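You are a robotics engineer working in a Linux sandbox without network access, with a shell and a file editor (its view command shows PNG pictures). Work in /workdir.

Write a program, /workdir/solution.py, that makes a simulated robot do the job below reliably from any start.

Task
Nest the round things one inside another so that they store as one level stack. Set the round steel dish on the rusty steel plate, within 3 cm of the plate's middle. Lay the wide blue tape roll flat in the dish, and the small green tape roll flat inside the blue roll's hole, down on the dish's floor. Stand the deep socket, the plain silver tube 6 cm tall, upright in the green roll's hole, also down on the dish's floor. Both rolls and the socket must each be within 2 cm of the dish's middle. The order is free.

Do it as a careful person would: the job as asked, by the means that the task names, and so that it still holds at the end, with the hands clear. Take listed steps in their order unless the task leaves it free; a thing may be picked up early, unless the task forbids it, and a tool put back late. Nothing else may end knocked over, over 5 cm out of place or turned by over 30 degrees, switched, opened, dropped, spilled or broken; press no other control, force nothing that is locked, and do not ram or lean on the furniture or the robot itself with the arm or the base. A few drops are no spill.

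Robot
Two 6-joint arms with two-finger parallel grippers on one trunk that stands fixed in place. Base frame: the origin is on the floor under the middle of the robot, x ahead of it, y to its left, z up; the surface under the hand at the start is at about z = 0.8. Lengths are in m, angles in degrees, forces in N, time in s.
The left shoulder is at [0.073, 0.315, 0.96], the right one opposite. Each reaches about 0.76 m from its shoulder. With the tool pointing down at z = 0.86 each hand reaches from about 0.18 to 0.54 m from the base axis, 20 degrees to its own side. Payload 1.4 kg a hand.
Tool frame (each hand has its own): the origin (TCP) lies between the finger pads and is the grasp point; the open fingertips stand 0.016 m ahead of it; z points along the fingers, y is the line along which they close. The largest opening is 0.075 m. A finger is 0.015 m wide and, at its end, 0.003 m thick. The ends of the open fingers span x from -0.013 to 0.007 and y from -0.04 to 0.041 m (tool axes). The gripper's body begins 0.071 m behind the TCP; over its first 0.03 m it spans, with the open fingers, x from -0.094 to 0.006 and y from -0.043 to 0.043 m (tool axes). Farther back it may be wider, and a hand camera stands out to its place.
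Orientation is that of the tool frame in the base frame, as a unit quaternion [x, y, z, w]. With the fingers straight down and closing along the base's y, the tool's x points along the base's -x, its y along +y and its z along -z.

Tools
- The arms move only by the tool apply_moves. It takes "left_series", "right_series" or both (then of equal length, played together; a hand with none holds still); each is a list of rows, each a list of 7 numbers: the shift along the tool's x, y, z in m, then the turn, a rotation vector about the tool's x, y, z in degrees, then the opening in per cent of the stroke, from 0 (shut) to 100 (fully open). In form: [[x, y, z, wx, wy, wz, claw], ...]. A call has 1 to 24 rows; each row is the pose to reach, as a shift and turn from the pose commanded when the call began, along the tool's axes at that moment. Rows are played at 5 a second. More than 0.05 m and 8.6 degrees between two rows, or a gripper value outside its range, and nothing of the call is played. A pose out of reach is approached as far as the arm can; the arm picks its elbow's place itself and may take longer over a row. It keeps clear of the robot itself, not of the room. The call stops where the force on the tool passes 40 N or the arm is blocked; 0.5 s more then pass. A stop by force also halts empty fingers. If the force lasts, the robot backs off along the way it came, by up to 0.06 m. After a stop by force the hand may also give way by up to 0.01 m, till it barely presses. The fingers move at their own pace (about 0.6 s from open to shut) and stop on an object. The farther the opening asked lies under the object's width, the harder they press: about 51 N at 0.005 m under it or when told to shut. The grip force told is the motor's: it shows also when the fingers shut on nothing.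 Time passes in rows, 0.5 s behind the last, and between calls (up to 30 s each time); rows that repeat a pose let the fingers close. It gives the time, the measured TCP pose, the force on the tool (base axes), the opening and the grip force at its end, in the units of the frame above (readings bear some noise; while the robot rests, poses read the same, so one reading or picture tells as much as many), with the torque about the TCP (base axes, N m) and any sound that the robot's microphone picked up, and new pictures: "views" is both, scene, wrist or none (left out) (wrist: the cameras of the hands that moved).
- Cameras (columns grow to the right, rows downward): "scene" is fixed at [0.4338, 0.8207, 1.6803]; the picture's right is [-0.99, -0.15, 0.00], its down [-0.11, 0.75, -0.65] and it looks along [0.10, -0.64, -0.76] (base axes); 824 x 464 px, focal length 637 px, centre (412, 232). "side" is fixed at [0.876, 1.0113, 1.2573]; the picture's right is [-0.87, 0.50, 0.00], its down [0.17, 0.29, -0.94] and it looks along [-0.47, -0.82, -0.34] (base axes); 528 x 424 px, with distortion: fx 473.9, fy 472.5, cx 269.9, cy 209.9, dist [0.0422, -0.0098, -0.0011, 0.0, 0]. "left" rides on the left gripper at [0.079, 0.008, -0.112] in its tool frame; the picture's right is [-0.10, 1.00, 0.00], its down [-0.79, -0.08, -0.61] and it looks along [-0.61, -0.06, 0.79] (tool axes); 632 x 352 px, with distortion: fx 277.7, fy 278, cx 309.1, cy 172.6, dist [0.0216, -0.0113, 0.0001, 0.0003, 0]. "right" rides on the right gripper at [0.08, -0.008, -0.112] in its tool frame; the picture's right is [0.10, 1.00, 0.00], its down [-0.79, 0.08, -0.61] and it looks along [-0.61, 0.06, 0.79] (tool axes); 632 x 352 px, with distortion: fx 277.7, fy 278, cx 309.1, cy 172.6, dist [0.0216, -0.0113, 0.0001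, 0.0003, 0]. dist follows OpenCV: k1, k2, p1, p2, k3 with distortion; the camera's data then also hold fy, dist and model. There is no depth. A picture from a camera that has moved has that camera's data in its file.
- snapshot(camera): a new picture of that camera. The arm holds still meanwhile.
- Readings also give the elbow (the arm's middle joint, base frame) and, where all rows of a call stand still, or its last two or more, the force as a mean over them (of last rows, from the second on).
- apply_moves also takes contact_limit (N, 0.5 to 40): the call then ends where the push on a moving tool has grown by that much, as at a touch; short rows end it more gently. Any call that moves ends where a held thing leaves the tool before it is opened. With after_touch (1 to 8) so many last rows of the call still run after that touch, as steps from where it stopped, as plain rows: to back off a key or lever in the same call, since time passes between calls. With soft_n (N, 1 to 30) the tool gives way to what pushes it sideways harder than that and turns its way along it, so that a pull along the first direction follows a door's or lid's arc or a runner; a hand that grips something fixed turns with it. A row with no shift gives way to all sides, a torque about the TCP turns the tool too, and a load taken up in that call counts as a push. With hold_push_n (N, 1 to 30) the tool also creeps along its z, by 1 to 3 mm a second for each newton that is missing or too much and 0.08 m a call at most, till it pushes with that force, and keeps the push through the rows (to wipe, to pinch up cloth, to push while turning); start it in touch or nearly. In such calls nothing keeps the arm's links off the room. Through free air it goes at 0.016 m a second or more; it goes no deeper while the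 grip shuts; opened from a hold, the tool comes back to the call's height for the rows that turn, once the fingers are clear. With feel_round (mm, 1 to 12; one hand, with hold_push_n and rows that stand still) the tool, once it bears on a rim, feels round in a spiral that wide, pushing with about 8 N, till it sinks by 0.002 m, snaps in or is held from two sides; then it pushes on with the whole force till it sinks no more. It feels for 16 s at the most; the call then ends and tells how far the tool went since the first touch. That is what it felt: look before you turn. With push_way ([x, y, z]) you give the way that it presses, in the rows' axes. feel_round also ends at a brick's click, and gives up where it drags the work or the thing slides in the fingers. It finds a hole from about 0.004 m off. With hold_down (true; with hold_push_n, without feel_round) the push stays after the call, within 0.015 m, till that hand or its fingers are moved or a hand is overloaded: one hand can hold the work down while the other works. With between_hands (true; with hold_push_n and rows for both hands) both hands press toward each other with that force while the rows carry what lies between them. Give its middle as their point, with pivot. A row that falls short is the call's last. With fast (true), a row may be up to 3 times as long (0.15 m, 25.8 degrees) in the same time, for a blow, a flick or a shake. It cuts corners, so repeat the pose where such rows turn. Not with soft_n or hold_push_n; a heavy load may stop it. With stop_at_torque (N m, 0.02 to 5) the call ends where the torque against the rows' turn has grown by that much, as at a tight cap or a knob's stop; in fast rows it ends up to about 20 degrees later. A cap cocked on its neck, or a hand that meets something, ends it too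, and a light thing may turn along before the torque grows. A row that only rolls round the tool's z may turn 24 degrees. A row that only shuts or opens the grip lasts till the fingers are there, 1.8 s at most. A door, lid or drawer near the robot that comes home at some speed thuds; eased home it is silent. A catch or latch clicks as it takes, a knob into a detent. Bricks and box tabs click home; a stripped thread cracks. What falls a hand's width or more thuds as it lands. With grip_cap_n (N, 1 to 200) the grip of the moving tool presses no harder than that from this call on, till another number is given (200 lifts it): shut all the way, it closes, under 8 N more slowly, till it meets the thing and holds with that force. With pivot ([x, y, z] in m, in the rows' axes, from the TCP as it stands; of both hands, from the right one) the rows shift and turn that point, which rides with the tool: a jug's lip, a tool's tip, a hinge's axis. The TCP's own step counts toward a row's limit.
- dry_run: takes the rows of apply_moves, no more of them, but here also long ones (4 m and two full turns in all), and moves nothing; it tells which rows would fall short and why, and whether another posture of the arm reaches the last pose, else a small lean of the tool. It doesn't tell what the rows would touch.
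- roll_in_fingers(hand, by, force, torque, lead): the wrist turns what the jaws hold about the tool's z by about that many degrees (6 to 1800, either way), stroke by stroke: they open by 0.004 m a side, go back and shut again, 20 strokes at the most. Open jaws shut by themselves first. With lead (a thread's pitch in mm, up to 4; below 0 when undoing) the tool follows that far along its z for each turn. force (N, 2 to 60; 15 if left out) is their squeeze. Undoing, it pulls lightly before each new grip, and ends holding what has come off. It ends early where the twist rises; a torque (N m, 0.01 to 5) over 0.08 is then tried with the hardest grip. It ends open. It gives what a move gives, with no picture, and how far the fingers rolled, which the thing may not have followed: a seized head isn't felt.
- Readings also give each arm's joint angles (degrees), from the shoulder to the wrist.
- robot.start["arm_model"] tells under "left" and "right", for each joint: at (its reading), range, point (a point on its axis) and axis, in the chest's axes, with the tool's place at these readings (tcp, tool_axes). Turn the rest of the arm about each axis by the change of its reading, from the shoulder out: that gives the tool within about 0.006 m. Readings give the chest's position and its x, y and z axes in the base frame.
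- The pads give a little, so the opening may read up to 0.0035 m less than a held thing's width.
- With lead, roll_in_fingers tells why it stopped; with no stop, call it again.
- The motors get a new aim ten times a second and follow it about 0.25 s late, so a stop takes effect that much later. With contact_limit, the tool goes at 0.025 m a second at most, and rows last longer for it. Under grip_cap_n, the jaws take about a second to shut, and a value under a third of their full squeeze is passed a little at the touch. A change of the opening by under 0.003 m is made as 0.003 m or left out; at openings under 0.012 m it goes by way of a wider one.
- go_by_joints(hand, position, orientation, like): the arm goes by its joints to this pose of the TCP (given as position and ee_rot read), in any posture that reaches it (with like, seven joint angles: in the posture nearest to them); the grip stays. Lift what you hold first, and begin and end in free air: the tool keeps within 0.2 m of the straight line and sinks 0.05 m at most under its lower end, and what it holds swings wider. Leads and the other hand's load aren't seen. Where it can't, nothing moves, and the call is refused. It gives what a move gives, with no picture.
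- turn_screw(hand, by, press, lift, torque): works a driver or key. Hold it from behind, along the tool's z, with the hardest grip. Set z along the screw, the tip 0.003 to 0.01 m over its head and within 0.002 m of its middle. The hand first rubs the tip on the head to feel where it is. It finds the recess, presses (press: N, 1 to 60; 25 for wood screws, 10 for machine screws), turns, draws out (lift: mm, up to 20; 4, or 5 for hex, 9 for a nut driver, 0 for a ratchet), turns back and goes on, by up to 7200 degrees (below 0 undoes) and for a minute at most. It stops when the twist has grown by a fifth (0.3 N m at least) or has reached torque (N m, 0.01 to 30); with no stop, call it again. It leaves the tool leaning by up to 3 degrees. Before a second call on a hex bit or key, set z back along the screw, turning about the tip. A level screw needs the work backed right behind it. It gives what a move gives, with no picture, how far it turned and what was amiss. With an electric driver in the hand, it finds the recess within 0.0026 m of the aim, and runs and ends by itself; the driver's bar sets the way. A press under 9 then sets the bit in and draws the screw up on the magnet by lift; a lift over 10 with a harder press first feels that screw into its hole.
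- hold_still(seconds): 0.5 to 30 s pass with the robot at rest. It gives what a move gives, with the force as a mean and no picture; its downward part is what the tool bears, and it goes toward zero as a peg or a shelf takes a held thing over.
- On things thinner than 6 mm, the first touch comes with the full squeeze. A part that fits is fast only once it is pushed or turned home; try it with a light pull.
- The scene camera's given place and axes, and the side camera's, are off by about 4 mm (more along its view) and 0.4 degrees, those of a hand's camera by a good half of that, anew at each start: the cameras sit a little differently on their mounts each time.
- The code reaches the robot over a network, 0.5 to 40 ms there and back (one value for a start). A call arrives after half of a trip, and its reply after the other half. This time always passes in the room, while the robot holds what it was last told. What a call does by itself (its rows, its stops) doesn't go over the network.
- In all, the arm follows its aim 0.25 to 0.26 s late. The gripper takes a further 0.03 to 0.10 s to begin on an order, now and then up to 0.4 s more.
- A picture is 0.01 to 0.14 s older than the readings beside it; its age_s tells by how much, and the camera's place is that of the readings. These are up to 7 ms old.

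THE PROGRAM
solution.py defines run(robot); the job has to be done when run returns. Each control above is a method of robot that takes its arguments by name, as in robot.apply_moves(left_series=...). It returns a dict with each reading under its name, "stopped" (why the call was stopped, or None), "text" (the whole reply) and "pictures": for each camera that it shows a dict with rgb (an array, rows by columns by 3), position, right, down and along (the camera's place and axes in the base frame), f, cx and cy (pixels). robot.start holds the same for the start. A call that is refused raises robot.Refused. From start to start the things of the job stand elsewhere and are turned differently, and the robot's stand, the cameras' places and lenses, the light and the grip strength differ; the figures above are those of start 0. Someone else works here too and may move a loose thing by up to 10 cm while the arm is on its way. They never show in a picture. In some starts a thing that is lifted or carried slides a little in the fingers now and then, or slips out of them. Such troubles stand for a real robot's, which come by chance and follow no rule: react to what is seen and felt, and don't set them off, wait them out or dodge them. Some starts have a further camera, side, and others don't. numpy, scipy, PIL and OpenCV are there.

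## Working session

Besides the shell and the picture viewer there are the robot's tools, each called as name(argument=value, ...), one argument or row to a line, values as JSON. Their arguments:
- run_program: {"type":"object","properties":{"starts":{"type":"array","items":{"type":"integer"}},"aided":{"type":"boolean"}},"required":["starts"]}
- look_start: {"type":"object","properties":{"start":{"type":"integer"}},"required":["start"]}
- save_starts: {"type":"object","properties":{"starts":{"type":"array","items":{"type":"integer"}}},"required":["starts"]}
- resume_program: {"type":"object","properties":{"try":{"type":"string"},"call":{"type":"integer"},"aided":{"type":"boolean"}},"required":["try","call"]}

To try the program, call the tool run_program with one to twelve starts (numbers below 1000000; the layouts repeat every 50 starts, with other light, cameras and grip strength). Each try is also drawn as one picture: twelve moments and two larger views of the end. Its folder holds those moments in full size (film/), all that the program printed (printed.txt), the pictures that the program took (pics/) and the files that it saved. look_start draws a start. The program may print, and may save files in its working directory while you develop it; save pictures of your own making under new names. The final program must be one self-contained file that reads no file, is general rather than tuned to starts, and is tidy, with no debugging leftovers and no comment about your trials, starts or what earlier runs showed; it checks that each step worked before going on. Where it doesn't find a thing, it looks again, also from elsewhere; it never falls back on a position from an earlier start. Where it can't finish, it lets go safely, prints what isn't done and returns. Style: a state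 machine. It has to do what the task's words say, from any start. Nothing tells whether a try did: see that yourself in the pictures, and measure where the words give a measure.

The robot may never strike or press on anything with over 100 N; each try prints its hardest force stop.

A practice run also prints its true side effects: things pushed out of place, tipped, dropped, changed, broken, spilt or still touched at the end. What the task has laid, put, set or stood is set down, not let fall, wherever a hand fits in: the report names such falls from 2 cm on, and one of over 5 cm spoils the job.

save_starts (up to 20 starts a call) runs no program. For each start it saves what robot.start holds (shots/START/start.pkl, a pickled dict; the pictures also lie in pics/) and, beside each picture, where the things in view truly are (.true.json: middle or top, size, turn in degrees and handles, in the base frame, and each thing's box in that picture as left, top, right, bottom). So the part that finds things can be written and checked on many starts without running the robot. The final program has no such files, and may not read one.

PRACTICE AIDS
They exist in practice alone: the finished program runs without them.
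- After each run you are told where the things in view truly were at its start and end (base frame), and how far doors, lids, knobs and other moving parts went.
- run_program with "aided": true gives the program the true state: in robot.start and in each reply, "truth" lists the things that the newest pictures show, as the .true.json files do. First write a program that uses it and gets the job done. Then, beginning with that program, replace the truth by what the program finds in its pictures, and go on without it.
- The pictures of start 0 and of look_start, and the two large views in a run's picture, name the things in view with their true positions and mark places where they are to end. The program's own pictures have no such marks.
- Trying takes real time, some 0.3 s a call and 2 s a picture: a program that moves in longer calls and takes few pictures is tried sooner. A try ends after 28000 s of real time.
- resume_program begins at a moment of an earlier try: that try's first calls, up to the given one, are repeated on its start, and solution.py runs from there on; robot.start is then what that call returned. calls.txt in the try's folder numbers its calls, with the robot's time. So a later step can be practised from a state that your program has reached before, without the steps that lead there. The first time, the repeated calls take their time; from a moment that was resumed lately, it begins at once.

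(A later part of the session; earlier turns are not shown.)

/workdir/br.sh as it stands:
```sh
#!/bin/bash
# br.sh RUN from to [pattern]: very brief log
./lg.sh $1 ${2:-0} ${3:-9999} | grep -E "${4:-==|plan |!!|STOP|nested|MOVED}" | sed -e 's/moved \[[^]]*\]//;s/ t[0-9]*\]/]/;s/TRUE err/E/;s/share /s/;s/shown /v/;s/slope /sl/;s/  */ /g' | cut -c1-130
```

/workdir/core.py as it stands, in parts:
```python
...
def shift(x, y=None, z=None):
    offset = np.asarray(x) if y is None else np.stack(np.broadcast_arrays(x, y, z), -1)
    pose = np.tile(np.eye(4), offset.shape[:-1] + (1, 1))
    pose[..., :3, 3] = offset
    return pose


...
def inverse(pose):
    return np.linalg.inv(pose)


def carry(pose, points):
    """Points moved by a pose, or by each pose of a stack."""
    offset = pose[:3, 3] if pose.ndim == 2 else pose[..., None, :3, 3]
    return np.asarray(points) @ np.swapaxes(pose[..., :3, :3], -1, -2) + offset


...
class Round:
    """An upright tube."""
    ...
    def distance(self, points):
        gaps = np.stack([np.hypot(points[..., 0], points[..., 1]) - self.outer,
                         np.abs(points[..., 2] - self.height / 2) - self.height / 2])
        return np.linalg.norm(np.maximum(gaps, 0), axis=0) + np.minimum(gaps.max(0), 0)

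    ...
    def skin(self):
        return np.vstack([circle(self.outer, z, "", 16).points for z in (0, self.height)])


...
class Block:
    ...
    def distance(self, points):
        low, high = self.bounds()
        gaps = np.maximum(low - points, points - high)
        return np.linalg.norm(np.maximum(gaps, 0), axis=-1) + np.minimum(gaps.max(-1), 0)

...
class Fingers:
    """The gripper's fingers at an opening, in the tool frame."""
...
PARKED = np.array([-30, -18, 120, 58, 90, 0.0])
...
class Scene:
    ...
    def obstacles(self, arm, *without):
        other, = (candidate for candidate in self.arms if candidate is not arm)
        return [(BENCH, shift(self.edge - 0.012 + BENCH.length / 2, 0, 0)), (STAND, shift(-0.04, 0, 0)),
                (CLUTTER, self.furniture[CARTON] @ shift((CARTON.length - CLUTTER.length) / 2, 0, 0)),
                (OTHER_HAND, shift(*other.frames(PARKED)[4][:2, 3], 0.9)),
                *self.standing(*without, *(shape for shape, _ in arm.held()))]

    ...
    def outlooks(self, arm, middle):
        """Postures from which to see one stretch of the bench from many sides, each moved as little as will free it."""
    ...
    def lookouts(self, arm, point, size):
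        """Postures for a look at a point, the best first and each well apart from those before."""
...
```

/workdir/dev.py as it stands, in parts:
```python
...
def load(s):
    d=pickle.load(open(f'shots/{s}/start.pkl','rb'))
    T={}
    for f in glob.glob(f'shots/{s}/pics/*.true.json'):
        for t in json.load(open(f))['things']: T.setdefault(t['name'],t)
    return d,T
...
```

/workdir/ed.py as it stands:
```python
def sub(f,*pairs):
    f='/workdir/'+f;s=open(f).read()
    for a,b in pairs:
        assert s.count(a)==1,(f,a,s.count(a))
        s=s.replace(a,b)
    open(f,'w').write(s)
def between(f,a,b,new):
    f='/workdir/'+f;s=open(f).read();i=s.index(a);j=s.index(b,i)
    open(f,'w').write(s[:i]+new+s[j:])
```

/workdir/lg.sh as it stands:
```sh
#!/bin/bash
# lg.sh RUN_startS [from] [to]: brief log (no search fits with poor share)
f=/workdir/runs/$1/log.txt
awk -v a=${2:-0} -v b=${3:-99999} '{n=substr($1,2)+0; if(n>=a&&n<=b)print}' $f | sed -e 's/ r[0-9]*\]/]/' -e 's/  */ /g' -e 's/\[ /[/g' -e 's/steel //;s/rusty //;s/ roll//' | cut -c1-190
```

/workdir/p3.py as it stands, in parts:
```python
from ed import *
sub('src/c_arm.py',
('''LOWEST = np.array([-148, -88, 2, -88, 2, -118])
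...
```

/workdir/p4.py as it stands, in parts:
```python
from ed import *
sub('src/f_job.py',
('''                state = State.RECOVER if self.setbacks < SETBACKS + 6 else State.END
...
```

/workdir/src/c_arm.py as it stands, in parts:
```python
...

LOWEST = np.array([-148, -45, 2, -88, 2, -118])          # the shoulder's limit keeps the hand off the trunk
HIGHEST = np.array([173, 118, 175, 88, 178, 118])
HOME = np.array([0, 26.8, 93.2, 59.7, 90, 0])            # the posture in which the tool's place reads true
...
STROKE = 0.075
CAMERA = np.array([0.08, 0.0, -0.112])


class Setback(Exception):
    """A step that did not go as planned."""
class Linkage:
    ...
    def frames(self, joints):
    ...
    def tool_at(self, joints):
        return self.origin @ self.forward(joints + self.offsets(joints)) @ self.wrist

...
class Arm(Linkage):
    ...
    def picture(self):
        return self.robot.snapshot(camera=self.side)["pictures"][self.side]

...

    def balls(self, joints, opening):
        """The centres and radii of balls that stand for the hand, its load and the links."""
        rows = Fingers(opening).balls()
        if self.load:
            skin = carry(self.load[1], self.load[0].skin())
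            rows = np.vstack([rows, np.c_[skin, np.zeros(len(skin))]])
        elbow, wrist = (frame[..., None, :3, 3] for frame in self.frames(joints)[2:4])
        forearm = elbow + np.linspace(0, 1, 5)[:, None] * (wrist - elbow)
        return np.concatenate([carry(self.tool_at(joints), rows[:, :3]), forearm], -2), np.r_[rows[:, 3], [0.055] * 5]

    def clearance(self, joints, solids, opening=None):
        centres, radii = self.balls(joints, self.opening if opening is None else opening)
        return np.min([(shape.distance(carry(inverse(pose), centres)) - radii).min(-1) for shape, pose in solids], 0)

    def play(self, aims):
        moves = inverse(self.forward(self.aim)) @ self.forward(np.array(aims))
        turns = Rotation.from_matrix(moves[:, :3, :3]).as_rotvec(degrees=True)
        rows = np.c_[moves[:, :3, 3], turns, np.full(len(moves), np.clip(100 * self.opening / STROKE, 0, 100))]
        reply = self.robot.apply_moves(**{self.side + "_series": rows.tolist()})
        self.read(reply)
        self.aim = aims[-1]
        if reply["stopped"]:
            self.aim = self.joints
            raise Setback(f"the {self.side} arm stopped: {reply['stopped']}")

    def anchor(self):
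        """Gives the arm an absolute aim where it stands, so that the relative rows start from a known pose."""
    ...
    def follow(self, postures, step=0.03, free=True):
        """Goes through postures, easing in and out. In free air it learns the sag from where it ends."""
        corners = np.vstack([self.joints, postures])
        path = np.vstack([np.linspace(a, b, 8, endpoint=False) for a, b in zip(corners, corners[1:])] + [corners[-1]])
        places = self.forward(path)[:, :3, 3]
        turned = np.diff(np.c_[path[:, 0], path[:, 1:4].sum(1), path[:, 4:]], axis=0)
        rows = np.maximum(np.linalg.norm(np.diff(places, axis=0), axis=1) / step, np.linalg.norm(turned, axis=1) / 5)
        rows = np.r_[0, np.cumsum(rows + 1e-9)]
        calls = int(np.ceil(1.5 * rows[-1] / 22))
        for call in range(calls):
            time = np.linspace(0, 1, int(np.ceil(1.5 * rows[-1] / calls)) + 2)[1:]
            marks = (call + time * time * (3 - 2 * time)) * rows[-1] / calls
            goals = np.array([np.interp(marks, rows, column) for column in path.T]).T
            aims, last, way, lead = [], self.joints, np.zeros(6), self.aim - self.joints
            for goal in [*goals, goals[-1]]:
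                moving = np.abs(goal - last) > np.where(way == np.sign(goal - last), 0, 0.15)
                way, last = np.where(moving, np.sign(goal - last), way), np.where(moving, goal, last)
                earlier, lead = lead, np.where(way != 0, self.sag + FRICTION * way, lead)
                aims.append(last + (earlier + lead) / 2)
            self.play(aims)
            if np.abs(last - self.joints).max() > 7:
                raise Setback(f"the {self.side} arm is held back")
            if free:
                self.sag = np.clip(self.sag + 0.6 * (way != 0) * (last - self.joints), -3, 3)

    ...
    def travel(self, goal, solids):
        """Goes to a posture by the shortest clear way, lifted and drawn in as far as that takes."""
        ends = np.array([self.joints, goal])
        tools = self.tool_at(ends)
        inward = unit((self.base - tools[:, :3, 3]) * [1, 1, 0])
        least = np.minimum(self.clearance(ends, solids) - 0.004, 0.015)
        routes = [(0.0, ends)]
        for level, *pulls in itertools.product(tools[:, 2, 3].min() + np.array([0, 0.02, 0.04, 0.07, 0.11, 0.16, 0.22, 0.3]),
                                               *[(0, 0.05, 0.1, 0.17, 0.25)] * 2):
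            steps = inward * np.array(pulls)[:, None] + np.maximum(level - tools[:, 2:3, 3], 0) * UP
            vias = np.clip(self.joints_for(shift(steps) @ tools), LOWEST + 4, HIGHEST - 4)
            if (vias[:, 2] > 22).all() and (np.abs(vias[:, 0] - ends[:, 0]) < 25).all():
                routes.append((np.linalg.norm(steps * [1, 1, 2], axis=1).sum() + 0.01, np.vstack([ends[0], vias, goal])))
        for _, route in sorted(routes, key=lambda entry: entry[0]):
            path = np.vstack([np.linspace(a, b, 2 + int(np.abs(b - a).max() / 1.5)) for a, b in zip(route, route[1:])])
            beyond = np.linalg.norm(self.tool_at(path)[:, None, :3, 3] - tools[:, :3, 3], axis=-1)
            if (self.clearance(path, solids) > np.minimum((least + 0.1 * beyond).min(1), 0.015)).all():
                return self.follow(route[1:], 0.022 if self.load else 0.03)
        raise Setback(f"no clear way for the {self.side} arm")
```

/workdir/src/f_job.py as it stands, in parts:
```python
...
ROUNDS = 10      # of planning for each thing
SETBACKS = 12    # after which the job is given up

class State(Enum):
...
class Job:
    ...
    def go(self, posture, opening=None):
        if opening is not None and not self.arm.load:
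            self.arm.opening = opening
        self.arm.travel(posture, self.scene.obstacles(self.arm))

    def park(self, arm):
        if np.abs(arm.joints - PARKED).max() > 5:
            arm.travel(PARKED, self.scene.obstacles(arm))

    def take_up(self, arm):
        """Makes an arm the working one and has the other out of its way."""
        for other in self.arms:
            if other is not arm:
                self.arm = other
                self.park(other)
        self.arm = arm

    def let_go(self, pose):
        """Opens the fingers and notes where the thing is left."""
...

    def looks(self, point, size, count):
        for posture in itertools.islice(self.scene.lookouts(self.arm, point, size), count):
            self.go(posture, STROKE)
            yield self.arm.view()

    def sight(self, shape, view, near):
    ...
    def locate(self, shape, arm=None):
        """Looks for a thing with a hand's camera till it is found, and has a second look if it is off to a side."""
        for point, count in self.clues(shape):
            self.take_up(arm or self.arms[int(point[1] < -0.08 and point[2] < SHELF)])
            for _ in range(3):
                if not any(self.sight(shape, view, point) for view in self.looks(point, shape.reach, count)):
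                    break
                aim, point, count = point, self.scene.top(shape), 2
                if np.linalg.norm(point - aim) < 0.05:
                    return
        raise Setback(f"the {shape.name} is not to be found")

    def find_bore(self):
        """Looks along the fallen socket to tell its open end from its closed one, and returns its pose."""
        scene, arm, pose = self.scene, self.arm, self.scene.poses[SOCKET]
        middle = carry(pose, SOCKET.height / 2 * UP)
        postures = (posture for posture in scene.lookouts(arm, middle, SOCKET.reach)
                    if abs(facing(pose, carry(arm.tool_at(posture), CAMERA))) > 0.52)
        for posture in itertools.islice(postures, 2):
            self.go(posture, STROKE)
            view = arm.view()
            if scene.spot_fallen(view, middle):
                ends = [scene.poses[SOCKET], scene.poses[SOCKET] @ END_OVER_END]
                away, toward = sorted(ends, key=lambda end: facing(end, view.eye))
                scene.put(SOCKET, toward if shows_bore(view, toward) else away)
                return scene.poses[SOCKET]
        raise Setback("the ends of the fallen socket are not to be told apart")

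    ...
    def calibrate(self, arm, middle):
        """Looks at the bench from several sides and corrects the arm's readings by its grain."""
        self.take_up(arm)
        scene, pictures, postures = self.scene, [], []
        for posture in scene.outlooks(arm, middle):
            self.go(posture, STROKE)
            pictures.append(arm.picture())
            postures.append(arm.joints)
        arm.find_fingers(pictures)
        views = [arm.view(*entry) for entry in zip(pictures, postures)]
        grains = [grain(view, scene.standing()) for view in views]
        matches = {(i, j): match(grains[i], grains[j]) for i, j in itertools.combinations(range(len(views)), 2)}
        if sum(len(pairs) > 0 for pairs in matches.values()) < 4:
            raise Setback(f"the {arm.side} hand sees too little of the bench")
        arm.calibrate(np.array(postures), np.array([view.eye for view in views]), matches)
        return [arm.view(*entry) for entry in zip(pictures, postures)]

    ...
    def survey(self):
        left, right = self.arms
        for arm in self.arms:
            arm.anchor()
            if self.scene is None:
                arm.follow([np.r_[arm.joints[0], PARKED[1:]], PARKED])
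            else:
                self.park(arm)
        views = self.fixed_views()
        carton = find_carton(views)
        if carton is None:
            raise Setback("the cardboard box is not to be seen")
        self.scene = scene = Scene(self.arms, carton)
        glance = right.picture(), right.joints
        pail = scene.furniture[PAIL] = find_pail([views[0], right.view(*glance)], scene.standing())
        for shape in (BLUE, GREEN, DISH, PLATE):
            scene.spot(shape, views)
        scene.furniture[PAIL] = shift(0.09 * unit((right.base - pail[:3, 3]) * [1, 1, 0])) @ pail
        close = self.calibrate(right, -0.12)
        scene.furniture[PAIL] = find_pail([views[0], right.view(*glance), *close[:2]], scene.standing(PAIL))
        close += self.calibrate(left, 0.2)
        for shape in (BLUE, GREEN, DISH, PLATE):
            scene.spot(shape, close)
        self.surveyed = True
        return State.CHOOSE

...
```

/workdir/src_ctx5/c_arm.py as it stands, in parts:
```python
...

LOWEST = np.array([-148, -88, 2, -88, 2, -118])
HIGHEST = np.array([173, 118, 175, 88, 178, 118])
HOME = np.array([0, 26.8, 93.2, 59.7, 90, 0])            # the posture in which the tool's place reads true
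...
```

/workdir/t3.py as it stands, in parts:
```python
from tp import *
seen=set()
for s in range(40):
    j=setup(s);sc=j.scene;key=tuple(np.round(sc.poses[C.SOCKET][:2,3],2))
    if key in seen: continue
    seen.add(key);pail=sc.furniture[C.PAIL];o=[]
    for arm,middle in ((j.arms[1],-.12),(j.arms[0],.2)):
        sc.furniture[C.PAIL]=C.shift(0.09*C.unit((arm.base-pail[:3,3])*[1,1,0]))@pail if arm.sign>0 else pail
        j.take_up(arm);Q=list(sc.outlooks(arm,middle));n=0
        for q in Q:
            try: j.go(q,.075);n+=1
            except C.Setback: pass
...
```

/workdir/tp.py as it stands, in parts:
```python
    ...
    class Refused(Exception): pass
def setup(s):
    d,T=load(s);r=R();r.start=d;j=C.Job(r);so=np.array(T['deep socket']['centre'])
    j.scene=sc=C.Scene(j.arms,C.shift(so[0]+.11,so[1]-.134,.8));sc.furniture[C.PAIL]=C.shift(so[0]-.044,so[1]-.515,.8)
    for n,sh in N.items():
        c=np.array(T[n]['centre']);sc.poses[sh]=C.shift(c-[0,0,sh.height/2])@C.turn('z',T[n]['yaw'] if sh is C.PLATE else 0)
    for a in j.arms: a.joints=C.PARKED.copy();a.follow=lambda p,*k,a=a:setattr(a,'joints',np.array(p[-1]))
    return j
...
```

```bash
cd /workdir && cat > p5.py <<'EOF'
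from ed import *
sub('src/c_arm.py',
('''LOWEST = np.array([-148, -45, 2, -88, 2, -118])          # the shoulder's limit keeps the hand off the trunk
''','''LOWEST = np.array([-148, -88, 2, -88, 2, -118])
'''),
('''CAMERA = np.array([0.08, 0.0, -0.112])
''','''CAMERA = np.array([0.08, 0.0, -0.112])
UPPER_ARM = Round("upper arm", 0.043, 0.0, 0.314)
'''),
('''                raise Setback(f"the {self.side} arm is held back")''','''                self.anchor()
                raise Setback(f"the {self.side} arm is held back")'''))
between('src/c_arm.py','    def balls(self, joints, opening):','    def play(','''    def clearance(self, joints, solids, opening=None):
        """The least gap from the hand, its load and the forearm to the solids, or from the hand to the upper arm."""
        def gap(shape, pose, centres, radii):
            return (shape.distance(carry(inverse(pose), centres)) - radii).min(-1)

        balls = Fingers(self.opening if opening is None else opening).balls()
        if self.load:
            balls = np.vstack([balls, np.pad(carry(self.load[1], self.load[0].skin()), ((0, 0), (0, 1)))])
        _, shoulder, elbow, wrist, *_ = self.frames(joints)
        hand = carry(self.tool_at(joints), balls[:, :3]), balls[:, 3]
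        forearm = np.linspace(elbow[..., :3, 3], wrist[..., :3, 3], 5, axis=-2), 0.055
        return np.min([gap(UPPER_ARM, shoulder @ shift(0, 0, -0.05), *hand),
                       *(gap(*solid, *part) for solid in solids for part in (hand, forearm))], 0)

''')
sub('src/c_arm.py',
('''        """Goes to a posture by the shortest clear way, lifted and drawn in as far as that takes."""''',
 '''        """Goes to a posture by the shortest clear way, lifted and drawn in as need be; tells whether there is one."""'''),
('''                return self.follow(route[1:], 0.022 if self.load else 0.03)
        raise Setback(f"no clear way for the {self.side} arm")
''','''                self.follow(route[1:], 0.022 if self.load else 0.03)
                return True
        return False
'''))
sub('src/f_job.py',
('''        self.arm.travel(posture, self.scene.obstacles(self.arm))

    def park(self, arm):
        if np.abs(arm.joints - PARKED).max() > 5:
            arm.travel(PARKED, self.scene.obstacles(arm))
''','''        if not self.arm.travel(posture, self.scene.obstacles(self.arm)):
            raise Setback(f"no clear way for the {self.arm.side} arm")

    def park(self, arm):
        self.arm = arm
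        if np.abs(arm.joints - PARKED).max() > 5:
            self.go(PARKED)
'''),
('''                self.arm = other
                self.park(other)
''','''                self.park(other)
'''),
('''            self.arm = arm
            self.park(arm)
        return State.END''','''            self.park(arm)
        return State.END'''),
('''    def looks(self, point, size, count):
        for posture in itertools.islice(self.scene.lookouts(self.arm, point, size), count):
            self.go(posture, STROKE)
            yield self.arm.view()
''','''    def visit(self, postures, count):
        """Yields the views from so many of the postures, passing over those to which there is no clear way."""
        arm = self.arm
        if not arm.load:
            arm.opening = STROKE
        reached = (posture for posture in itertools.islice(postures, count + 3)
                   if arm.travel(posture, self.scene.obstacles(arm)))
        for _ in itertools.islice(reached, count):
            yield arm.view()

    def looks(self, point, size, count):
        return self.visit(self.scene.lookouts(self.arm, point, size), count)
'''),
('''        for posture in itertools.islice(postures, 2):
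            self.go(posture, STROKE)
            view = arm.view()
''','''        for view in self.visit(postures, 2):
'''),
('''        for posture in scene.outlooks(arm, middle):
            self.go(posture, STROKE)
            pictures.append(arm.picture())
''','''        for view in self.visit(scene.outlooks(arm, middle), 8):
            pictures.append(view.picture)
'''),
('''        raise Setback(f"the {shape.name} is not to be found")''','''        self.setbacks += SETBACKS // 3
        raise Setback(f"the {shape.name} is not to be found")'''),
('''SETBACKS = 12    # after which the job is given up''','''SETBACKS = 12    # after which the job is given up; a vain search counts as several'''))
EOF
python3 p5.py && ./build.sh devhooks.py && python3 t3.py | cut -c1-100; sed -i 's/^def setup/def setup/' tp.py; timeout 400 python3 tp.py | grep -c . ; timeout 170 python3 tp.py 0 10 17 22 35 6 | cut -c1-150
```

```text
0 [77.  6.] 8 8 sd [ 8. 12. 24. 21. 11. 29.] | 8 8 sd [11. 12. 24. 24. 11. 29.] |
1 [72.  6.] 8 8 sd [ 8. 15. 27. 25. 11. 29.] | 8 8 sd [14. 16. 25. 21. 11. 31.] |
2 [67.  6.] 8 8 sd [ 8. 13. 22. 21.  9. 29.] | 8 8 sd [14. 12. 20. 20. 11. 30.] |
3 [72. 12.] 8 8 sd [ 6. 16. 29. 25. 11. 29.] | 8 8 sd [13. 13. 23. 22. 11. 30.] |
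5 [72.  2.] 8 8 sd [ 9. 13. 26. 24. 11. 29.] | 8 8 sd [14. 15. 25. 21. 11. 30.] |
6 [67. 16.] 7 7 sd [ 4. 19. 30. 25.  8. 25.] | 8 8 sd [13. 12. 20. 20. 11. 30.] |
10 [62. 12.] 8 8 sd [ 6. 17. 23. 21.  9. 27.] | 8 8 sd [17. 11. 16. 17. 12. 32.] |
22 [62.  6.] 8 8 sd [ 8. 11. 18. 19.  9. 29.] | 8 8 sd [15. 10. 16. 18. 11. 30.] |
39 [67. 12.] 8 8 sd [ 7. 18. 26. 21.  9. 30.] | 8 8 sd [15. 12. 20. 20. 12. 31.] |
40
0 L25:3 | drag14/46 L35:6 | R30:4 | L82:11>5,-25 R30:3 | 2s
10 L19:2 | L40:7 | R10:3 | L62:5>30,24 L15:2 | 3s
17 L29:4 | L40:8 | R25:4 | L82:11>5,-25 R30:3 | 2s
22 L19:2 | drag6/38 L30:6 | R10:3 | L62:5>30,19 L15:2 | 3s
35 L19:2 | L30:6 | R10:3 | L62:5>30,24 L15:2 | 3s
6 L19:2 | drag14/46 L25:5 | R10:3 | L62:5>30,29 L20:2 | 2s
```

```bash
cd /workdir && timeout 400 python3 tp.py | grep -E "FAIL|NOLOOK"
```

```text
(no output)
```

run_program(
  starts=[60,104,107,108,111,114,115,118,121,127],
  aided=true,
)

```text
start 60: the program ran to its end; ended at 507 s after 262 calls; force stops 0; side effects: none; picture: runs/019_start60/film.png
truly, at the start (base frame, m): steel parts dish middle [0.399, 0.377, 0.821], turned -23.0 degrees; steel plate middle [0.314, 0.025, 0.806], turned -173.0 degrees; masking tape middle [0.285, -0.183, 0.812], turned 102.0 degrees; insulating tape middle [0.699, 0.309, 0.809], turned -104.0 degrees; deep socket middle [0.618, 0.115, 0.994], turned -90.0 degrees; drift punch middle [0.575, -0.128, 0.976], turned -70.0 degrees; ball bearing race middle [0.56, -0.068, 0.97], turned -90.0 degrees; rusty 11 mm combination wrench middle [0.618, -0.145, 0.968], turned -2.0 degrees; red pail middle [0.574, -0.4, 0.98], turned -90.0 degrees; 9 mm combination wrench middle [0.613, -0.115, 0.968], turned -10.0 degrees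; spark plug box middle [0.657, -0.129, 0.986], turned -60.0 degrees; rusty 11 mm combination wrench middle [0.553, 0.052, 0.968], turned -88.0 degrees; 10 mm combination wrench middle [0.585, 0.061, 0.968], turned -94.0 degrees; 3/8 in combination wrench middle [0.57, 0.051, 0.975], turned -76.0 degrees; steel case lid middle [0.617, -0.018, 0.961], turned to -0.0 degrees (shut 0.0, open 100.0); rivet tin middle [0.62, 0.05, 0.982], turned -82.0 degrees
truly, at the end (base frame, m): steel parts dish middle [0.314, 0.02, 0.833], turned -80.0 degrees; steel plate middle [0.314, 0.025, 0.806], turned -173.0 degrees; masking tape middle [0.317, 0.019, 0.838], turned 123.0 degrees; insulating tape middle [0.313, 0.023, 0.835], turned -157.0 degrees; deep socket middle [0.316, 0.021, 0.856], turned 21.0 degrees; pail handle middle [0.528, -0.531, 1.023], turned to -0.0 degrees (shut 0.0, open 237.0); red pail middle [0.574, -0.4, 0.98], turned -90.0 degrees; drift punch middle [0.575, -0.128, 0.976], turned -70.0 degrees; flat file middle [0.684, -0.366, 0.998], turned -92.0 degrees; rusty 11 mm combination wrench middle [0.618, -0.145, 0.968], turned -2.0 degrees
truly, parts that move: steel case lid turns from 0 (shut) to 100 (open) degrees: -0 at the start, -0 to -0 on the way, -0 at the end; pail handle turns from 0 (shut) to 237 (open) degrees: -0 at the start, -0 to -0 on the way, -0 at the end
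survey: the right arm is held back
grasp: the left arm stopped: stopped in row 7 (left hand): the held thing left the tool; the commanded pose is now the measured one
grasp: the left arm stopped: stopped in row 8 (left hand): the held thing left the tool; the commanded pose is now the measured one
All four things are nested on the plate.

start 104: the program ran to its end; ended at 382 s after 218 calls; force stops 0; side effects: none; picture: runs/019_start104/film.png
truly, at the start (base frame, m): steel parts dish middle [0.436, 0.223, 0.821], turned 98.0 degrees; steel plate middle [0.419, -0.06, 0.806], turned -179.0 degrees; masking tape middle [0.424, -0.257, 0.812], turned 58.0 degrees; insulating tape middle [0.683, 0.269, 0.809], turned -6.0 degrees; deep socket middle [0.718, 0.065, 0.994], turned -90.0 degrees; red pail middle [0.674, -0.45, 0.98], turned -90.0 degrees; rusty 11 mm combination wrench middle [0.718, -0.195, 0.968], turned -2.0 degrees; pail handle middle [0.628, -0.581, 1.023], turned to -0.0 degrees (shut 0.0, open 237.0); steel tool case middle [0.717, -0.068, 0.881], turned -90.0 degrees; rusty 11 mm combination wrench middle [0.653, 0.002, 0.968], turned -88.0 degrees; steel case lid middle [0.717, -0.068, 0.961], turned to -0.0 degrees (shut 0.0, open 100.0); 3/8 in combination wrench middle [0.67, 0.001, 0.975], turned -76.0 degrees; 10 mm combination wrench middle [0.685, 0.011, 0.968], turned -94.0 degrees; perforated steel strip middle [0.752, -0.491, 1.027], turned -92.0 degrees; flat file middle [0.784, -0.416, 0.998], turned -92.0 degrees
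truly, at the end (base frame, m): steel parts dish middle [0.419, -0.066, 0.833], turned 73.0 degrees; steel plate middle [0.419, -0.06, 0.806], turned -179.0 degrees; masking tape middle [0.419, -0.067, 0.838], turned 83.0 degrees; insulating tape middle [0.418, -0.064, 0.835], turned -48.0 degrees; deep socket middle [0.422, -0.065, 0.856], turned -114.0 degrees; pail handle middle [0.628, -0.581, 1.023], turned to -0.0 degrees (shut 0.0, open 237.0); red pail middle [0.674, -0.45, 0.98], turned -90.0 degrees
truly, parts that move: pail handle turns from 0 (shut) to 237 (open) degrees: -0 at the start, -0 to -0 on the way, -0 at the end; steel case lid turns from 0 (shut) to 100 (open) degrees: -0 at the start, -0 to -0 on the way, -0 at the end
All four things are nested on the plate.

start 107: the program ran to its end; ended at 803 s after 329 calls; force stops 0; side effects: spark socket tipped; deep socket was let fall 3 cm into its place; picture: runs/019_start107/film.png
truly, at the start (base frame, m): steel parts dish middle [0.517, 0.34, 0.821], turned -37.0 degrees; steel plate middle [0.43, 0.022, 0.806], turned 51.0 degrees; masking tape middle [0.369, -0.195, 0.812], turned 35.0 degrees; insulating tape middle [0.733, 0.239, 0.809], turned 71.0 degrees; deep socket middle [0.668, 0.065, 0.994], turned -90.0 degrees; drift punch middle [0.625, -0.178, 0.976], turned -70.0 degrees; red pail middle [0.624, -0.45, 0.98], turned -90.0 degrees; ball bearing race middle [0.61, -0.118, 0.97], turned -90.0 degrees; rusty 11 mm combination wrench middle [0.668, -0.195, 0.968], turned -2.0 degrees; 9 mm combination wrench middle [0.663, -0.165, 0.968], turned -10.0 degrees; steel tool case middle [0.667, -0.068, 0.881], turned -90.0 degrees; spark plug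 box middle [0.707, -0.179, 0.986], turned -60.0 degrees; rusty 11 mm combination wrench middle [0.603, 0.002, 0.968], turned -88.0 degrees; steel case lid middle [0.667, -0.068, 0.961], turned to -0.0 degrees (shut 0.0, open 100.0); 3/8 in combination wrench middle [0.62, 0.001, 0.975], turned -76.0 degrees
truly, at the end (base frame, m): steel parts dish middle [0.431, 0.022, 0.833], turned -73.0 degrees; steel plate middle [0.43, 0.022, 0.806], turned 51.0 degrees; masking tape middle [0.431, 0.023, 0.838], turned 64.0 degrees; insulating tape middle [0.433, 0.021, 0.835], turned 43.0 degrees; deep socket middle [0.68, 0.057, 0.992], turned -98.0 degrees; red pail middle [0.624, -0.45, 0.98], turned -90.0 degrees; drift punch middle [0.625, -0.178, 0.976], turned -70.0 degrees
truly, parts that move: steel case lid turns from 0 (shut) to 100 (open) degrees: -0 at the start, -0 to -0 on the way, -0 at the end; pail handle turns from 0 (shut) to 237 (open) degrees: -0 at the start, -0 to -0 on the way, -0 at the end
grasp: the left arm stopped: stopped in row 9 (left hand): the held thing left the tool; the commanded pose is now the measured one
plan: the socket is not to be found
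plan: the socket is not to be found
plan: the socket is not to be found
Not in place: socket

start 108: the program ran to its end; ended at 359 s after 195 calls; force stops 0; side effects: none; picture: runs/019_start108/film.png
truly, at the start (base frame, m): steel parts dish middle [0.434, 0.258, 0.821], turned 40.0 degrees; steel plate middle [0.458, -0.041, 0.806], turned -126.0 degrees; masking tape middle [0.407, -0.27, 0.812], turned 163.0 degrees; insulating tape middle [0.629, 0.273, 0.809], turned -34.0 degrees; deep socket middle [0.718, 0.115, 0.994], turned -90.0 degrees; red pail middle [0.674, -0.4, 0.98], turned -90.0 degrees; bit brace middle [0.708, -0.365, 0.963], turned 32.0 degrees; drift punch middle [0.675, -0.128, 0.976], turned -70.0 degrees; ball bearing race middle [0.66, -0.068, 0.97], turned -90.0 degrees; rusty 11 mm combination wrench middle [0.718, -0.145, 0.968], turned -2.0 degrees; 9 mm combination wrench middle [0.713, -0.115, 0.968], turned -10.0 degrees; 3/8 in combination wrench middle [0.67, 0.051, 0.975], turned -76.0 degrees; 10 mm combination wrench middle [0.685, 0.061, 0.968], turned -94.0 degrees; perforated steel strip middle [0.752, -0.441, 1.027], turned -92.0 degrees; spark plug box middle [0.757, -0.129, 0.986], turned -60.0 degrees; rivet tin middle [0.72, 0.05, 0.982], turned -82.0 degrees
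truly, at the end (base frame, m): steel parts dish middle [0.461, -0.042, 0.833], turned 14.0 degrees; steel plate middle [0.458, -0.041, 0.806], turned -126.0 degrees; masking tape middle [0.46, -0.044, 0.838], turned -163.0 degrees; insulating tape middle [0.461, -0.048, 0.835], turned -73.0 degrees; deep socket middle [0.464, -0.052, 0.856], turned -107.0 degrees; pail handle middle [0.628, -0.531, 1.023], turned to -0.0 degrees (shut 0.0, open 237.0); red pail middle [0.674, -0.4, 0.98], turned -90.0 degrees; bit brace middle [0.708, -0.365, 0.963], turned 32.0 degrees
truly, parts that move: steel case lid turns from 0 (shut) to 100 (open) degrees: -0 at the start, -0 to -0 on the way, -0 at the end; pail handle turns from 0 (shut) to 237 (open) degrees: -0 at the start, -0 to -0 on the way, -0 at the end
All four things are nested on the plate.

start 111: the program ran to its end; ended at 352 s after 202 calls; force stops 0; side effects: none; picture: runs/019_start111/film.png
truly, at the start (base frame, m): steel parts dish middle [0.394, 0.192, 0.821], turned -127.0 degrees; steel plate middle [0.343, -0.011, 0.806], turned -88.0 degrees; masking tape middle [0.448, -0.184, 0.812], turned -4.0 degrees; insulating tape middle [0.688, 0.182, 0.809], turned 0.0 degrees; deep socket middle [0.668, 0.065, 0.994], turned -90.0 degrees; drift punch middle [0.625, -0.178, 0.976], turned -70.0 degrees; red pail middle [0.624, -0.45, 0.98], turned -90.0 degrees; ball bearing race middle [0.61, -0.118, 0.97], turned -90.0 degrees; rusty 11 mm combination wrench middle [0.603, 0.002, 0.968], turned -88.0 degrees; 3/8 in combination wrench middle [0.62, 0.001, 0.975], turned -76.0 degrees; 10 mm combination wrench middle [0.635, 0.011, 0.968], turned -94.0 degrees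; rusty 11 mm combination wrench middle [0.668, -0.195, 0.968], turned -2.0 degrees; 9 mm combination wrench middle [0.663, -0.165, 0.968], turned -10.0 degrees; rivet tin middle [0.67, 0.0, 0.982], turned -82.0 degrees; steel tool case middle [0.667, -0.068, 0.881], turned -90.0 degrees; spark plug box middle [0.707, -0.179, 0.986], turned -60.0 degrees
truly, at the end (base frame, m): steel parts dish middle [0.344, -0.014, 0.833], turned -162.0 degrees; steel plate middle [0.343, -0.011, 0.806], turned -88.0 degrees; masking tape middle [0.343, -0.011, 0.838], turned 34.0 degrees; insulating tape middle [0.346, -0.015, 0.835], turned -34.0 degrees; deep socket middle [0.345, -0.016, 0.856], turned -114.0 degrees; pail handle middle [0.578, -0.581, 1.023], turned to -0.0 degrees (shut 0.0, open 237.0); red pail middle [0.624, -0.45, 0.98], turned -90.0 degrees; drift punch middle [0.625, -0.178, 0.976], turned -70.0 degrees
truly, parts that move: steel case lid turns from 0 (shut) to 100 (open) degrees: -0 at the start, -0 to -0 on the way, -0 at the end; pail handle turns from 0 (shut) to 237 (open) degrees: -0 at the start, -0 to -0 on the way, -0 at the end
All four things are nested on the plate.

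start 114: the program ran to its end; ended at 374 s after 213 calls; force stops 0; side effects: none; picture: runs/019_start114/film.png
truly, at the start (base frame, m): steel parts dish middle [0.459, 0.335, 0.821], turned -155.0 degrees; steel plate middle [0.408, 0.001, 0.806], turned -130.0 degrees; masking tape middle [0.403, -0.255, 0.812], turned 64.0 degrees; insulating tape middle [0.732, 0.264, 0.809], turned 124.0 degrees; deep socket middle [0.718, 0.065, 0.994], turned -90.0 degrees; drift punch middle [0.675, -0.178, 0.976], turned -70.0 degrees; red pail middle [0.674, -0.45, 0.98], turned -90.0 degrees; ball bearing race middle [0.66, -0.118, 0.97], turned -90.0 degrees; rusty 11 mm combination wrench middle [0.718, -0.195, 0.968], turned -2.0 degrees; 9 mm combination wrench middle [0.713, -0.165, 0.968], turned -10.0 degrees; pail handle middle [0.628, -0.581, 1.023], turned to -0.0 degrees (shut 0.0, open 237.0); spark plug box middle [0.757, -0.179, 0.986], turned -60.0 degrees; steel case lid middle [0.717, -0.068, 0.961], turned to -0.0 degrees (shut 0.0, open 100.0); rusty 11 mm combination wrench middle [0.653, 0.002, 0.968], turned -88.0 degrees; 3/8 in combination wrench middle [0.67, 0.001, 0.975], turned -76.0 degrees; perforated steel strip middle [0.752, -0.491, 1.027], turned -92.0 degrees
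truly, at the end (base frame, m): steel parts dish middle [0.408, -0.001, 0.833], turned 157.0 degrees; steel plate middle [0.408, 0.001, 0.806], turned -130.0 degrees; masking tape middle [0.409, -0.003, 0.838], turned 90.0 degrees; insulating tape middle [0.407, 0.001, 0.835], turned 88.0 degrees; deep socket middle [0.406, 0.002, 0.856], turned -109.0 degrees; pail handle middle [0.628, -0.581, 1.023], turned to -0.0 degrees (shut 0.0, open 237.0); red pail middle [0.674, -0.45, 0.98], turned -90.0 degrees
truly, parts that move: pail handle turns from 0 (shut) to 237 (open) degrees: -0 at the start, -0 to -0 on the way, -0 at the end; steel case lid turns from 0 (shut) to 100 (open) degrees: -0 at the start, -0 to -0 on the way, -0 at the end
All four things are nested on the plate.

start 115: the program ran to its end; ended at 370 s after 213 calls; force stops 0; side effects: none; picture: runs/019_start115/film.png
truly, at the start (base frame, m): steel parts dish middle [0.454, 0.203, 0.821], turned -25.0 degrees; steel plate middle [0.377, -0.027, 0.806], turned -97.0 degrees; masking tape middle [0.371, -0.234, 0.812], turned 32.0 degrees; insulating tape middle [0.682, 0.161, 0.809], turned 9.0 degrees; deep socket middle [0.668, 0.065, 0.994], turned -90.0 degrees; drift punch middle [0.625, -0.178, 0.976], turned -70.0 degrees; red pail middle [0.624, -0.45, 0.98], turned -90.0 degrees; ball bearing race middle [0.61, -0.118, 0.97], turned -90.0 degrees; rusty 11 mm combination wrench middle [0.603, 0.002, 0.968], turned -88.0 degrees; 3/8 in combination wrench middle [0.62, 0.001, 0.975], turned -76.0 degrees; 10 mm combination wrench middle [0.635, 0.011, 0.968], turned -94.0 degrees; rusty 11 mm combination wrench middle [0.668, -0.195, 0.968],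 turned -2.0 degrees; 9 mm combination wrench middle [0.663, -0.165, 0.968], turned -10.0 degrees; pail handle middle [0.578, -0.581, 1.023], turned to -0.0 degrees (shut 0.0, open 237.0); rivet tin middle [0.67, 0.0, 0.982], turned -82.0 degrees; spark plug box middle [0.707, -0.179, 0.986], turned -60.0 degrees
truly, at the end (base frame, m): steel parts dish middle [0.375, -0.029, 0.833], turned -63.0 degrees; steel plate middle [0.377, -0.027, 0.806], turned -97.0 degrees; masking tape middle [0.376, -0.031, 0.838], turned 55.0 degrees; insulating tape middle [0.374, -0.027, 0.835], turned -36.0 degrees; deep socket middle [0.375, -0.029, 0.856], turned -117.0 degrees; pail handle middle [0.578, -0.581, 1.023], turned to -0.0 degrees (shut 0.0, open 237.0); red pail middle [0.624, -0.45, 0.98], turned -90.0 degrees; drift punch middle [0.625, -0.178, 0.976], turned -70.0 degrees
truly, parts that move: pail handle turns from 0 (shut) to 237 (open) degrees: -0 at the start, -0 to -0 on the way, -0 at the end; steel case lid turns from 0 (shut) to 100 (open) degrees: -0 at the start, -0 to -0 on the way, -0 at the end
All four things are nested on the plate.

start 118: the program ran to its end; ended at 591 s after 284 calls; force stops 0; side effects: none; picture: runs/019_start118/film.png
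truly, at the start (base frame, m): steel parts dish middle [0.494, 0.378, 0.821], turned -113.0 degrees; steel plate middle [0.511, -0.011, 0.806], turned -91.0 degrees; masking tape middle [0.409, -0.248, 0.812], turned -172.0 degrees; insulating tape middle [0.656, 0.2, 0.809], turned 146.0 degrees; deep socket middle [0.718, 0.115, 0.994], turned -90.0 degrees; red pail middle [0.674, -0.4, 0.98], turned -90.0 degrees; drift punch middle [0.675, -0.128, 0.976], turned -70.0 degrees; ball bearing race middle [0.66, -0.068, 0.97], turned -90.0 degrees; rusty 11 mm combination wrench middle [0.718, -0.145, 0.968], turned -2.0 degrees; 9 mm combination wrench middle [0.713, -0.115, 0.968], turned -10.0 degrees; spark plug box middle [0.757, -0.129, 0.986], turned -60.0 degrees; steel case lid middle [0.717, -0.018, 0.961], turned to -0.0 degrees (shut 0.0, open 100.0); flat file middle [0.784, -0.366, 0.998], turned -92.0 degrees; rusty 11 mm combination wrench middle [0.653, 0.052, 0.968], turned -88.0 degrees
truly, at the end (base frame, m): steel parts dish middle [0.511, -0.012, 0.833], turned -146.0 degrees; steel plate middle [0.511, -0.011, 0.806], turned -91.0 degrees; masking tape middle [0.512, -0.009, 0.838], turned -134.0 degrees; insulating tape middle [0.513, -0.014, 0.835], turned 137.0 degrees; deep socket middle [0.44, 0.35, 0.83], turned -57.0 degrees; pail handle middle [0.628, -0.531, 1.023], turned to -0.0 degrees (shut 0.0, open 237.0); red pail middle [0.674, -0.4, 0.98], turned -90.0 degrees
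truly, parts that move: steel case lid turns from 0 (shut) to 100 (open) degrees: -0 at the start, -0 to -0 on the way, -0 at the end; pail handle turns from 0 (shut) to 237 (open) degrees: -0 at the start, -0 to -0 on the way, -0 at the end
plan: the socket is not to be found
Not in place: socket

start 121: the program ran to its end; ended at 465 s after 253 calls; force stops 0; side effects: none; picture: runs/019_start121/film.png
truly, at the start (base frame, m): steel parts dish middle [0.512, 0.314, 0.821], turned 40.0 degrees; steel plate middle [0.524, 0.068, 0.806], turned 62.0 degrees; masking tape middle [0.496, -0.186, 0.812], turned -1.0 degrees; insulating tape middle [0.711, 0.29, 0.809], turned -179.0 degrees; deep socket middle [0.718, 0.065, 0.994], turned -90.0 degrees; drift punch middle [0.675, -0.178, 0.976], turned -70.0 degrees; red pail middle [0.674, -0.45, 0.98], turned -90.0 degrees; ball bearing race middle [0.66, -0.118, 0.97], turned -90.0 degrees; rusty 11 mm combination wrench middle [0.718, -0.195, 0.968], turned -2.0 degrees; 9 mm combination wrench middle [0.713, -0.165, 0.968], turned -10.0 degrees; spark plug box middle [0.757, -0.179, 0.986], turned -60.0 degrees; steel tool case middle [0.717, -0.068, 0.881], turned -90.0 degrees; steel case lid middle [0.717, -0.068, 0.961], turned to -0.0 degrees (shut 0.0, open 100.0); rusty 11 mm combination wrench middle [0.653, 0.002, 0.968], turned -88.0 degrees; 3/8 in combination wrench middle [0.67, 0.001, 0.975], turned -76.0 degrees; perforated steel strip middle [0.752, -0.491, 1.027], turned -92.0 degrees
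truly, at the end (base frame, m): steel parts dish middle [0.525, 0.067, 0.833], turned 13.0 degrees; steel plate middle [0.524, 0.068, 0.806], turned 62.0 degrees; masking tape middle [0.523, 0.068, 0.838], turned 27.0 degrees; insulating tape middle [0.527, 0.065, 0.835], turned 141.0 degrees; deep socket middle [0.529, 0.062, 0.856], turned -82.0 degrees; pail handle middle [0.628, -0.581, 1.023], turned to -0.0 degrees (shut 0.0, open 237.0); red pail middle [0.674, -0.45, 0.98], turned -90.0 degrees
truly, parts that move: steel case lid turns from 0 (shut) to 100 (open) degrees: -0 at the start, -0 to -0 on the way, -0 at the end; pail handle turns from 0 (shut) to 237 (open) degrees: -0 at the start, -0 to -0 on the way, -0 at the end
grasp: the fingers do not get round the green roll
grasp: the fingers do not get round the green roll
All four things are nested on the plate.

start 127: the program ran to its end; ended at 340 s after 188 calls; force stops 0; side effects: none; picture: runs/019_start127/film.png
truly, at the start (base frame, m): steel parts dish middle [0.456, 0.333, 0.821], turned 7.0 degrees; steel plate middle [0.432, 0.125, 0.806], turned -123.0 degrees; masking tape middle [0.376, -0.203, 0.812], turned -92.0 degrees; insulating tape middle [0.666, 0.292, 0.809], turned -111.0 degrees; deep socket middle [0.668, 0.165, 0.994], turned -90.0 degrees; red pail middle [0.624, -0.35, 0.98], turned -90.0 degrees; pail handle middle [0.578, -0.481, 1.023], turned to -0.0 degrees (shut 0.0, open 237.0); drift punch middle [0.625, -0.078, 0.976], turned -70.0 degrees; rusty 11 mm combination wrench middle [0.668, -0.095, 0.968], turned -2.0 degrees; ball bearing race middle [0.61, -0.018, 0.97], turned -90.0 degrees; perforated steel strip middle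 [0.702, -0.391, 1.027], turned -92.0 degrees; 9 mm combination wrench middle [0.663, -0.065, 0.968], turned -10.0 degrees
truly, at the end (base frame, m): steel parts dish middle [0.433, 0.123, 0.833], turned -33.0 degrees; steel plate middle [0.432, 0.125, 0.806], turned -123.0 degrees; masking tape middle [0.434, 0.123, 0.838], turned -78.0 degrees; insulating tape middle [0.432, 0.125, 0.835], turned -137.0 degrees; deep socket middle [0.432, 0.125, 0.856], turned -92.0 degrees; pail handle middle [0.578, -0.481, 1.023], turned to -0.0 degrees (shut 0.0, open 237.0); red pail middle [0.624, -0.35, 0.98], turned -90.0 degrees
truly, parts that move: pail handle turns from 0 (shut) to 237 (open) degrees: -0 at the start, -0 to -0 on the way, -0 at the end; steel case lid turns from 0 (shut) to 100 (open) degrees: -0 at the start, -0 to -0 on the way, -0 at the end
All four things are nested on the plate.
```

```bash
cd /workdir && ./br.sh 019_start118 160 215 '==|plan |!!|STOP|socket.* E \[-?[0-9]\.|socket.* E \[-?1[0-9]\.|grip' | head -50; echo; ./br.sh 019_start121 75 125 '==|plan |!!|STOP|settled|green.*E|grip' | head -50; echo; ./br.sh 019_start60 0 40 '!!|cal|travel'|head -20
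```

```text
[162] grip 0.0 width 0.0224
[165] == PLACE socket
[175] grip 0.044 width 0.0442
[176] == CHECK socket
[179] == CHOOSE socket
[179] == PLAN socket
[190] plan left cost 2.8 tilt 30 spot None q [-6.8 13.9 123.3 12.4 91.5 -0.2]
[190] == GRASP socket
[192] == CHOOSE socket
[192] == PLAN socket
[194] plan left cost 2.8 tilt 30 spot None q [-7.1 13.9 123.2 12.4 91.3 -0.4]
[194] == GRASP socket
[196] == CHOOSE socket
[196] == PLAN socket
[207] plan left cost 2.8 tilt 30 spot None q [-6.8 13.9 123.3 12.2 91.3 -0.1]
[207] == GRASP socket
[209] == CHOOSE socket
[209] == PLAN socket
[211] plan left cost 2.8 tilt 30 spot None q [-7.1 13.7 123.5 12.3 91.3 -0.4]
[211] == GRASP socket
[213] == CHOOSE socket
[213] == PLAN socket

[75] fit green [75] at [718.2 290.1 799.9] sl0.1 s0.98 v1.00 E [7.2 0.1 0.4] 0
[80] settled [711.5 289. 844.5] err [-1.4 0.5 -1.5 -0.2 0.5 0.1]
[86] settled [711.5 289. 819.7] err [-3.4 1.1 -5.1 -0. 0.9 0.2]
[86] !! grasp: the fingers do not get round the green
[86] == RECOVER green
[87] grip 0.075 width 0.0747
[89] == CHECK green
[92] == CHOOSE green
[92] == PLAN green
[94] fit green [94] at [714.6 290.5 799.7] sl0.1 s0.96 v1.00 E [3.6 0.5 0.2] 0
[94] plan left cost 6.8 tilt 40 spot None q [2.5 63.9 48.4 22.5 98.3 10.3]
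[94] == GRASP green
[97] fit green [97] at [717.1 290.3 799.4] sl0.1 s0.98 v1.00 E [6.2 0.3 -0.1] 0
[102] settled [710.5 289.1 844.5] err [-3.2 1.4 -11.4 0. 0.9 -0. ]
[108] settled [710.5 289.1 819.8] err [3.4 1. 9.8 -0.2 -1.1 -0.3]
[108] !! grasp: the fingers do not get round the green
[108] == RECOVER green
[109] grip 0.075 width 0.0747
[111] == CHECK green
[114] == CHOOSE green
[114] == PLAN green
[116] fit green [116] at [714.6 290.5 799.7] sl0.1 s0.96 v1.00 E [3.6 0.5 0.2] 0
[116] plan left cost 6.8 tilt 40 spot None q [2.5 63.9 48.5 22.5 98.3 10.4]
[116] == GRASP green
[119] fit green [119] at [717.2 290.5 799.5] sl0.1 s0.98 v1.00 E [6.2 0.5 0. ] 0
[124] settled [710.5 289.3 844.5] err [2.7 -0.2 11.6 -0.2 -1. 0.1]

[10] !! survey: the right arm is held back
[13] travel right [260.5 -414.8 976.5] tilt 19 dq [0.3 0.6 -0. 0.1 0.2 0.1]
[18] travel right [246.9 -208.5 913.9] tilt 21 dq [-0.2 0.5 0.2 -0.3 -0.4 -0.2]
[20] travel right [337.6 -159.6 912.1] tilt 0 dq [0.5 0.1 -0.4 0.5 0.3 0.6]
[22] travel right [345. -144.6 879.8] tilt 30 dq [0.1 -0.3 0.2 -0. 0.1 0.1]
[24] travel right [358.5 -134.8 867.5] tilt 35 dq [0.1 0.4 0.4 -0.3 0.1 -0. ]
[26] travel right [348.2 -106.1 880.7] tilt 30 dq [-0.1 0.1 -0.5 0.2 0. -0.2]
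[28] travel right [346.2 -67.2 912.5] tilt 1 dq [0. -0.7 0.6 -0.5 -0.1 0.3]
[30] travel right [348.1 -100.4 905.9] tilt 2 dq [-0. 0.8 0.2 0.7 -0.4 0.1]
[32] travel right [337.9 -24.7 899.2] tilt 15 dq [-0.2 -0.1 -0. 0.1 0.1 -0.2]
[33] cal right views 8 bias [0. -0.3 0.1 1. -0.3 0.8] mount [-2.3 2.1 3.5] edge 230
[35] travel right [261.8 -414.2 973.6] tilt 19 dq [-0.2 0.5 0.1 -0.4 -0.2 0.2]
[36] travel left [329.4 333.4 902.1] tilt 10 dq [-0. 0.5 -0.2 -0.1 -0.2 -0.1]
[38] travel left [356. 284.4 909.7] tilt 0 dq [0.1 -0.1 0.4 -0.3 0.2 0.4]
[40] travel left [311.8 336.8 901.6] tilt 30 dq [0.3 -0.4 0.2 -0.1 -0.1 0.1]
```

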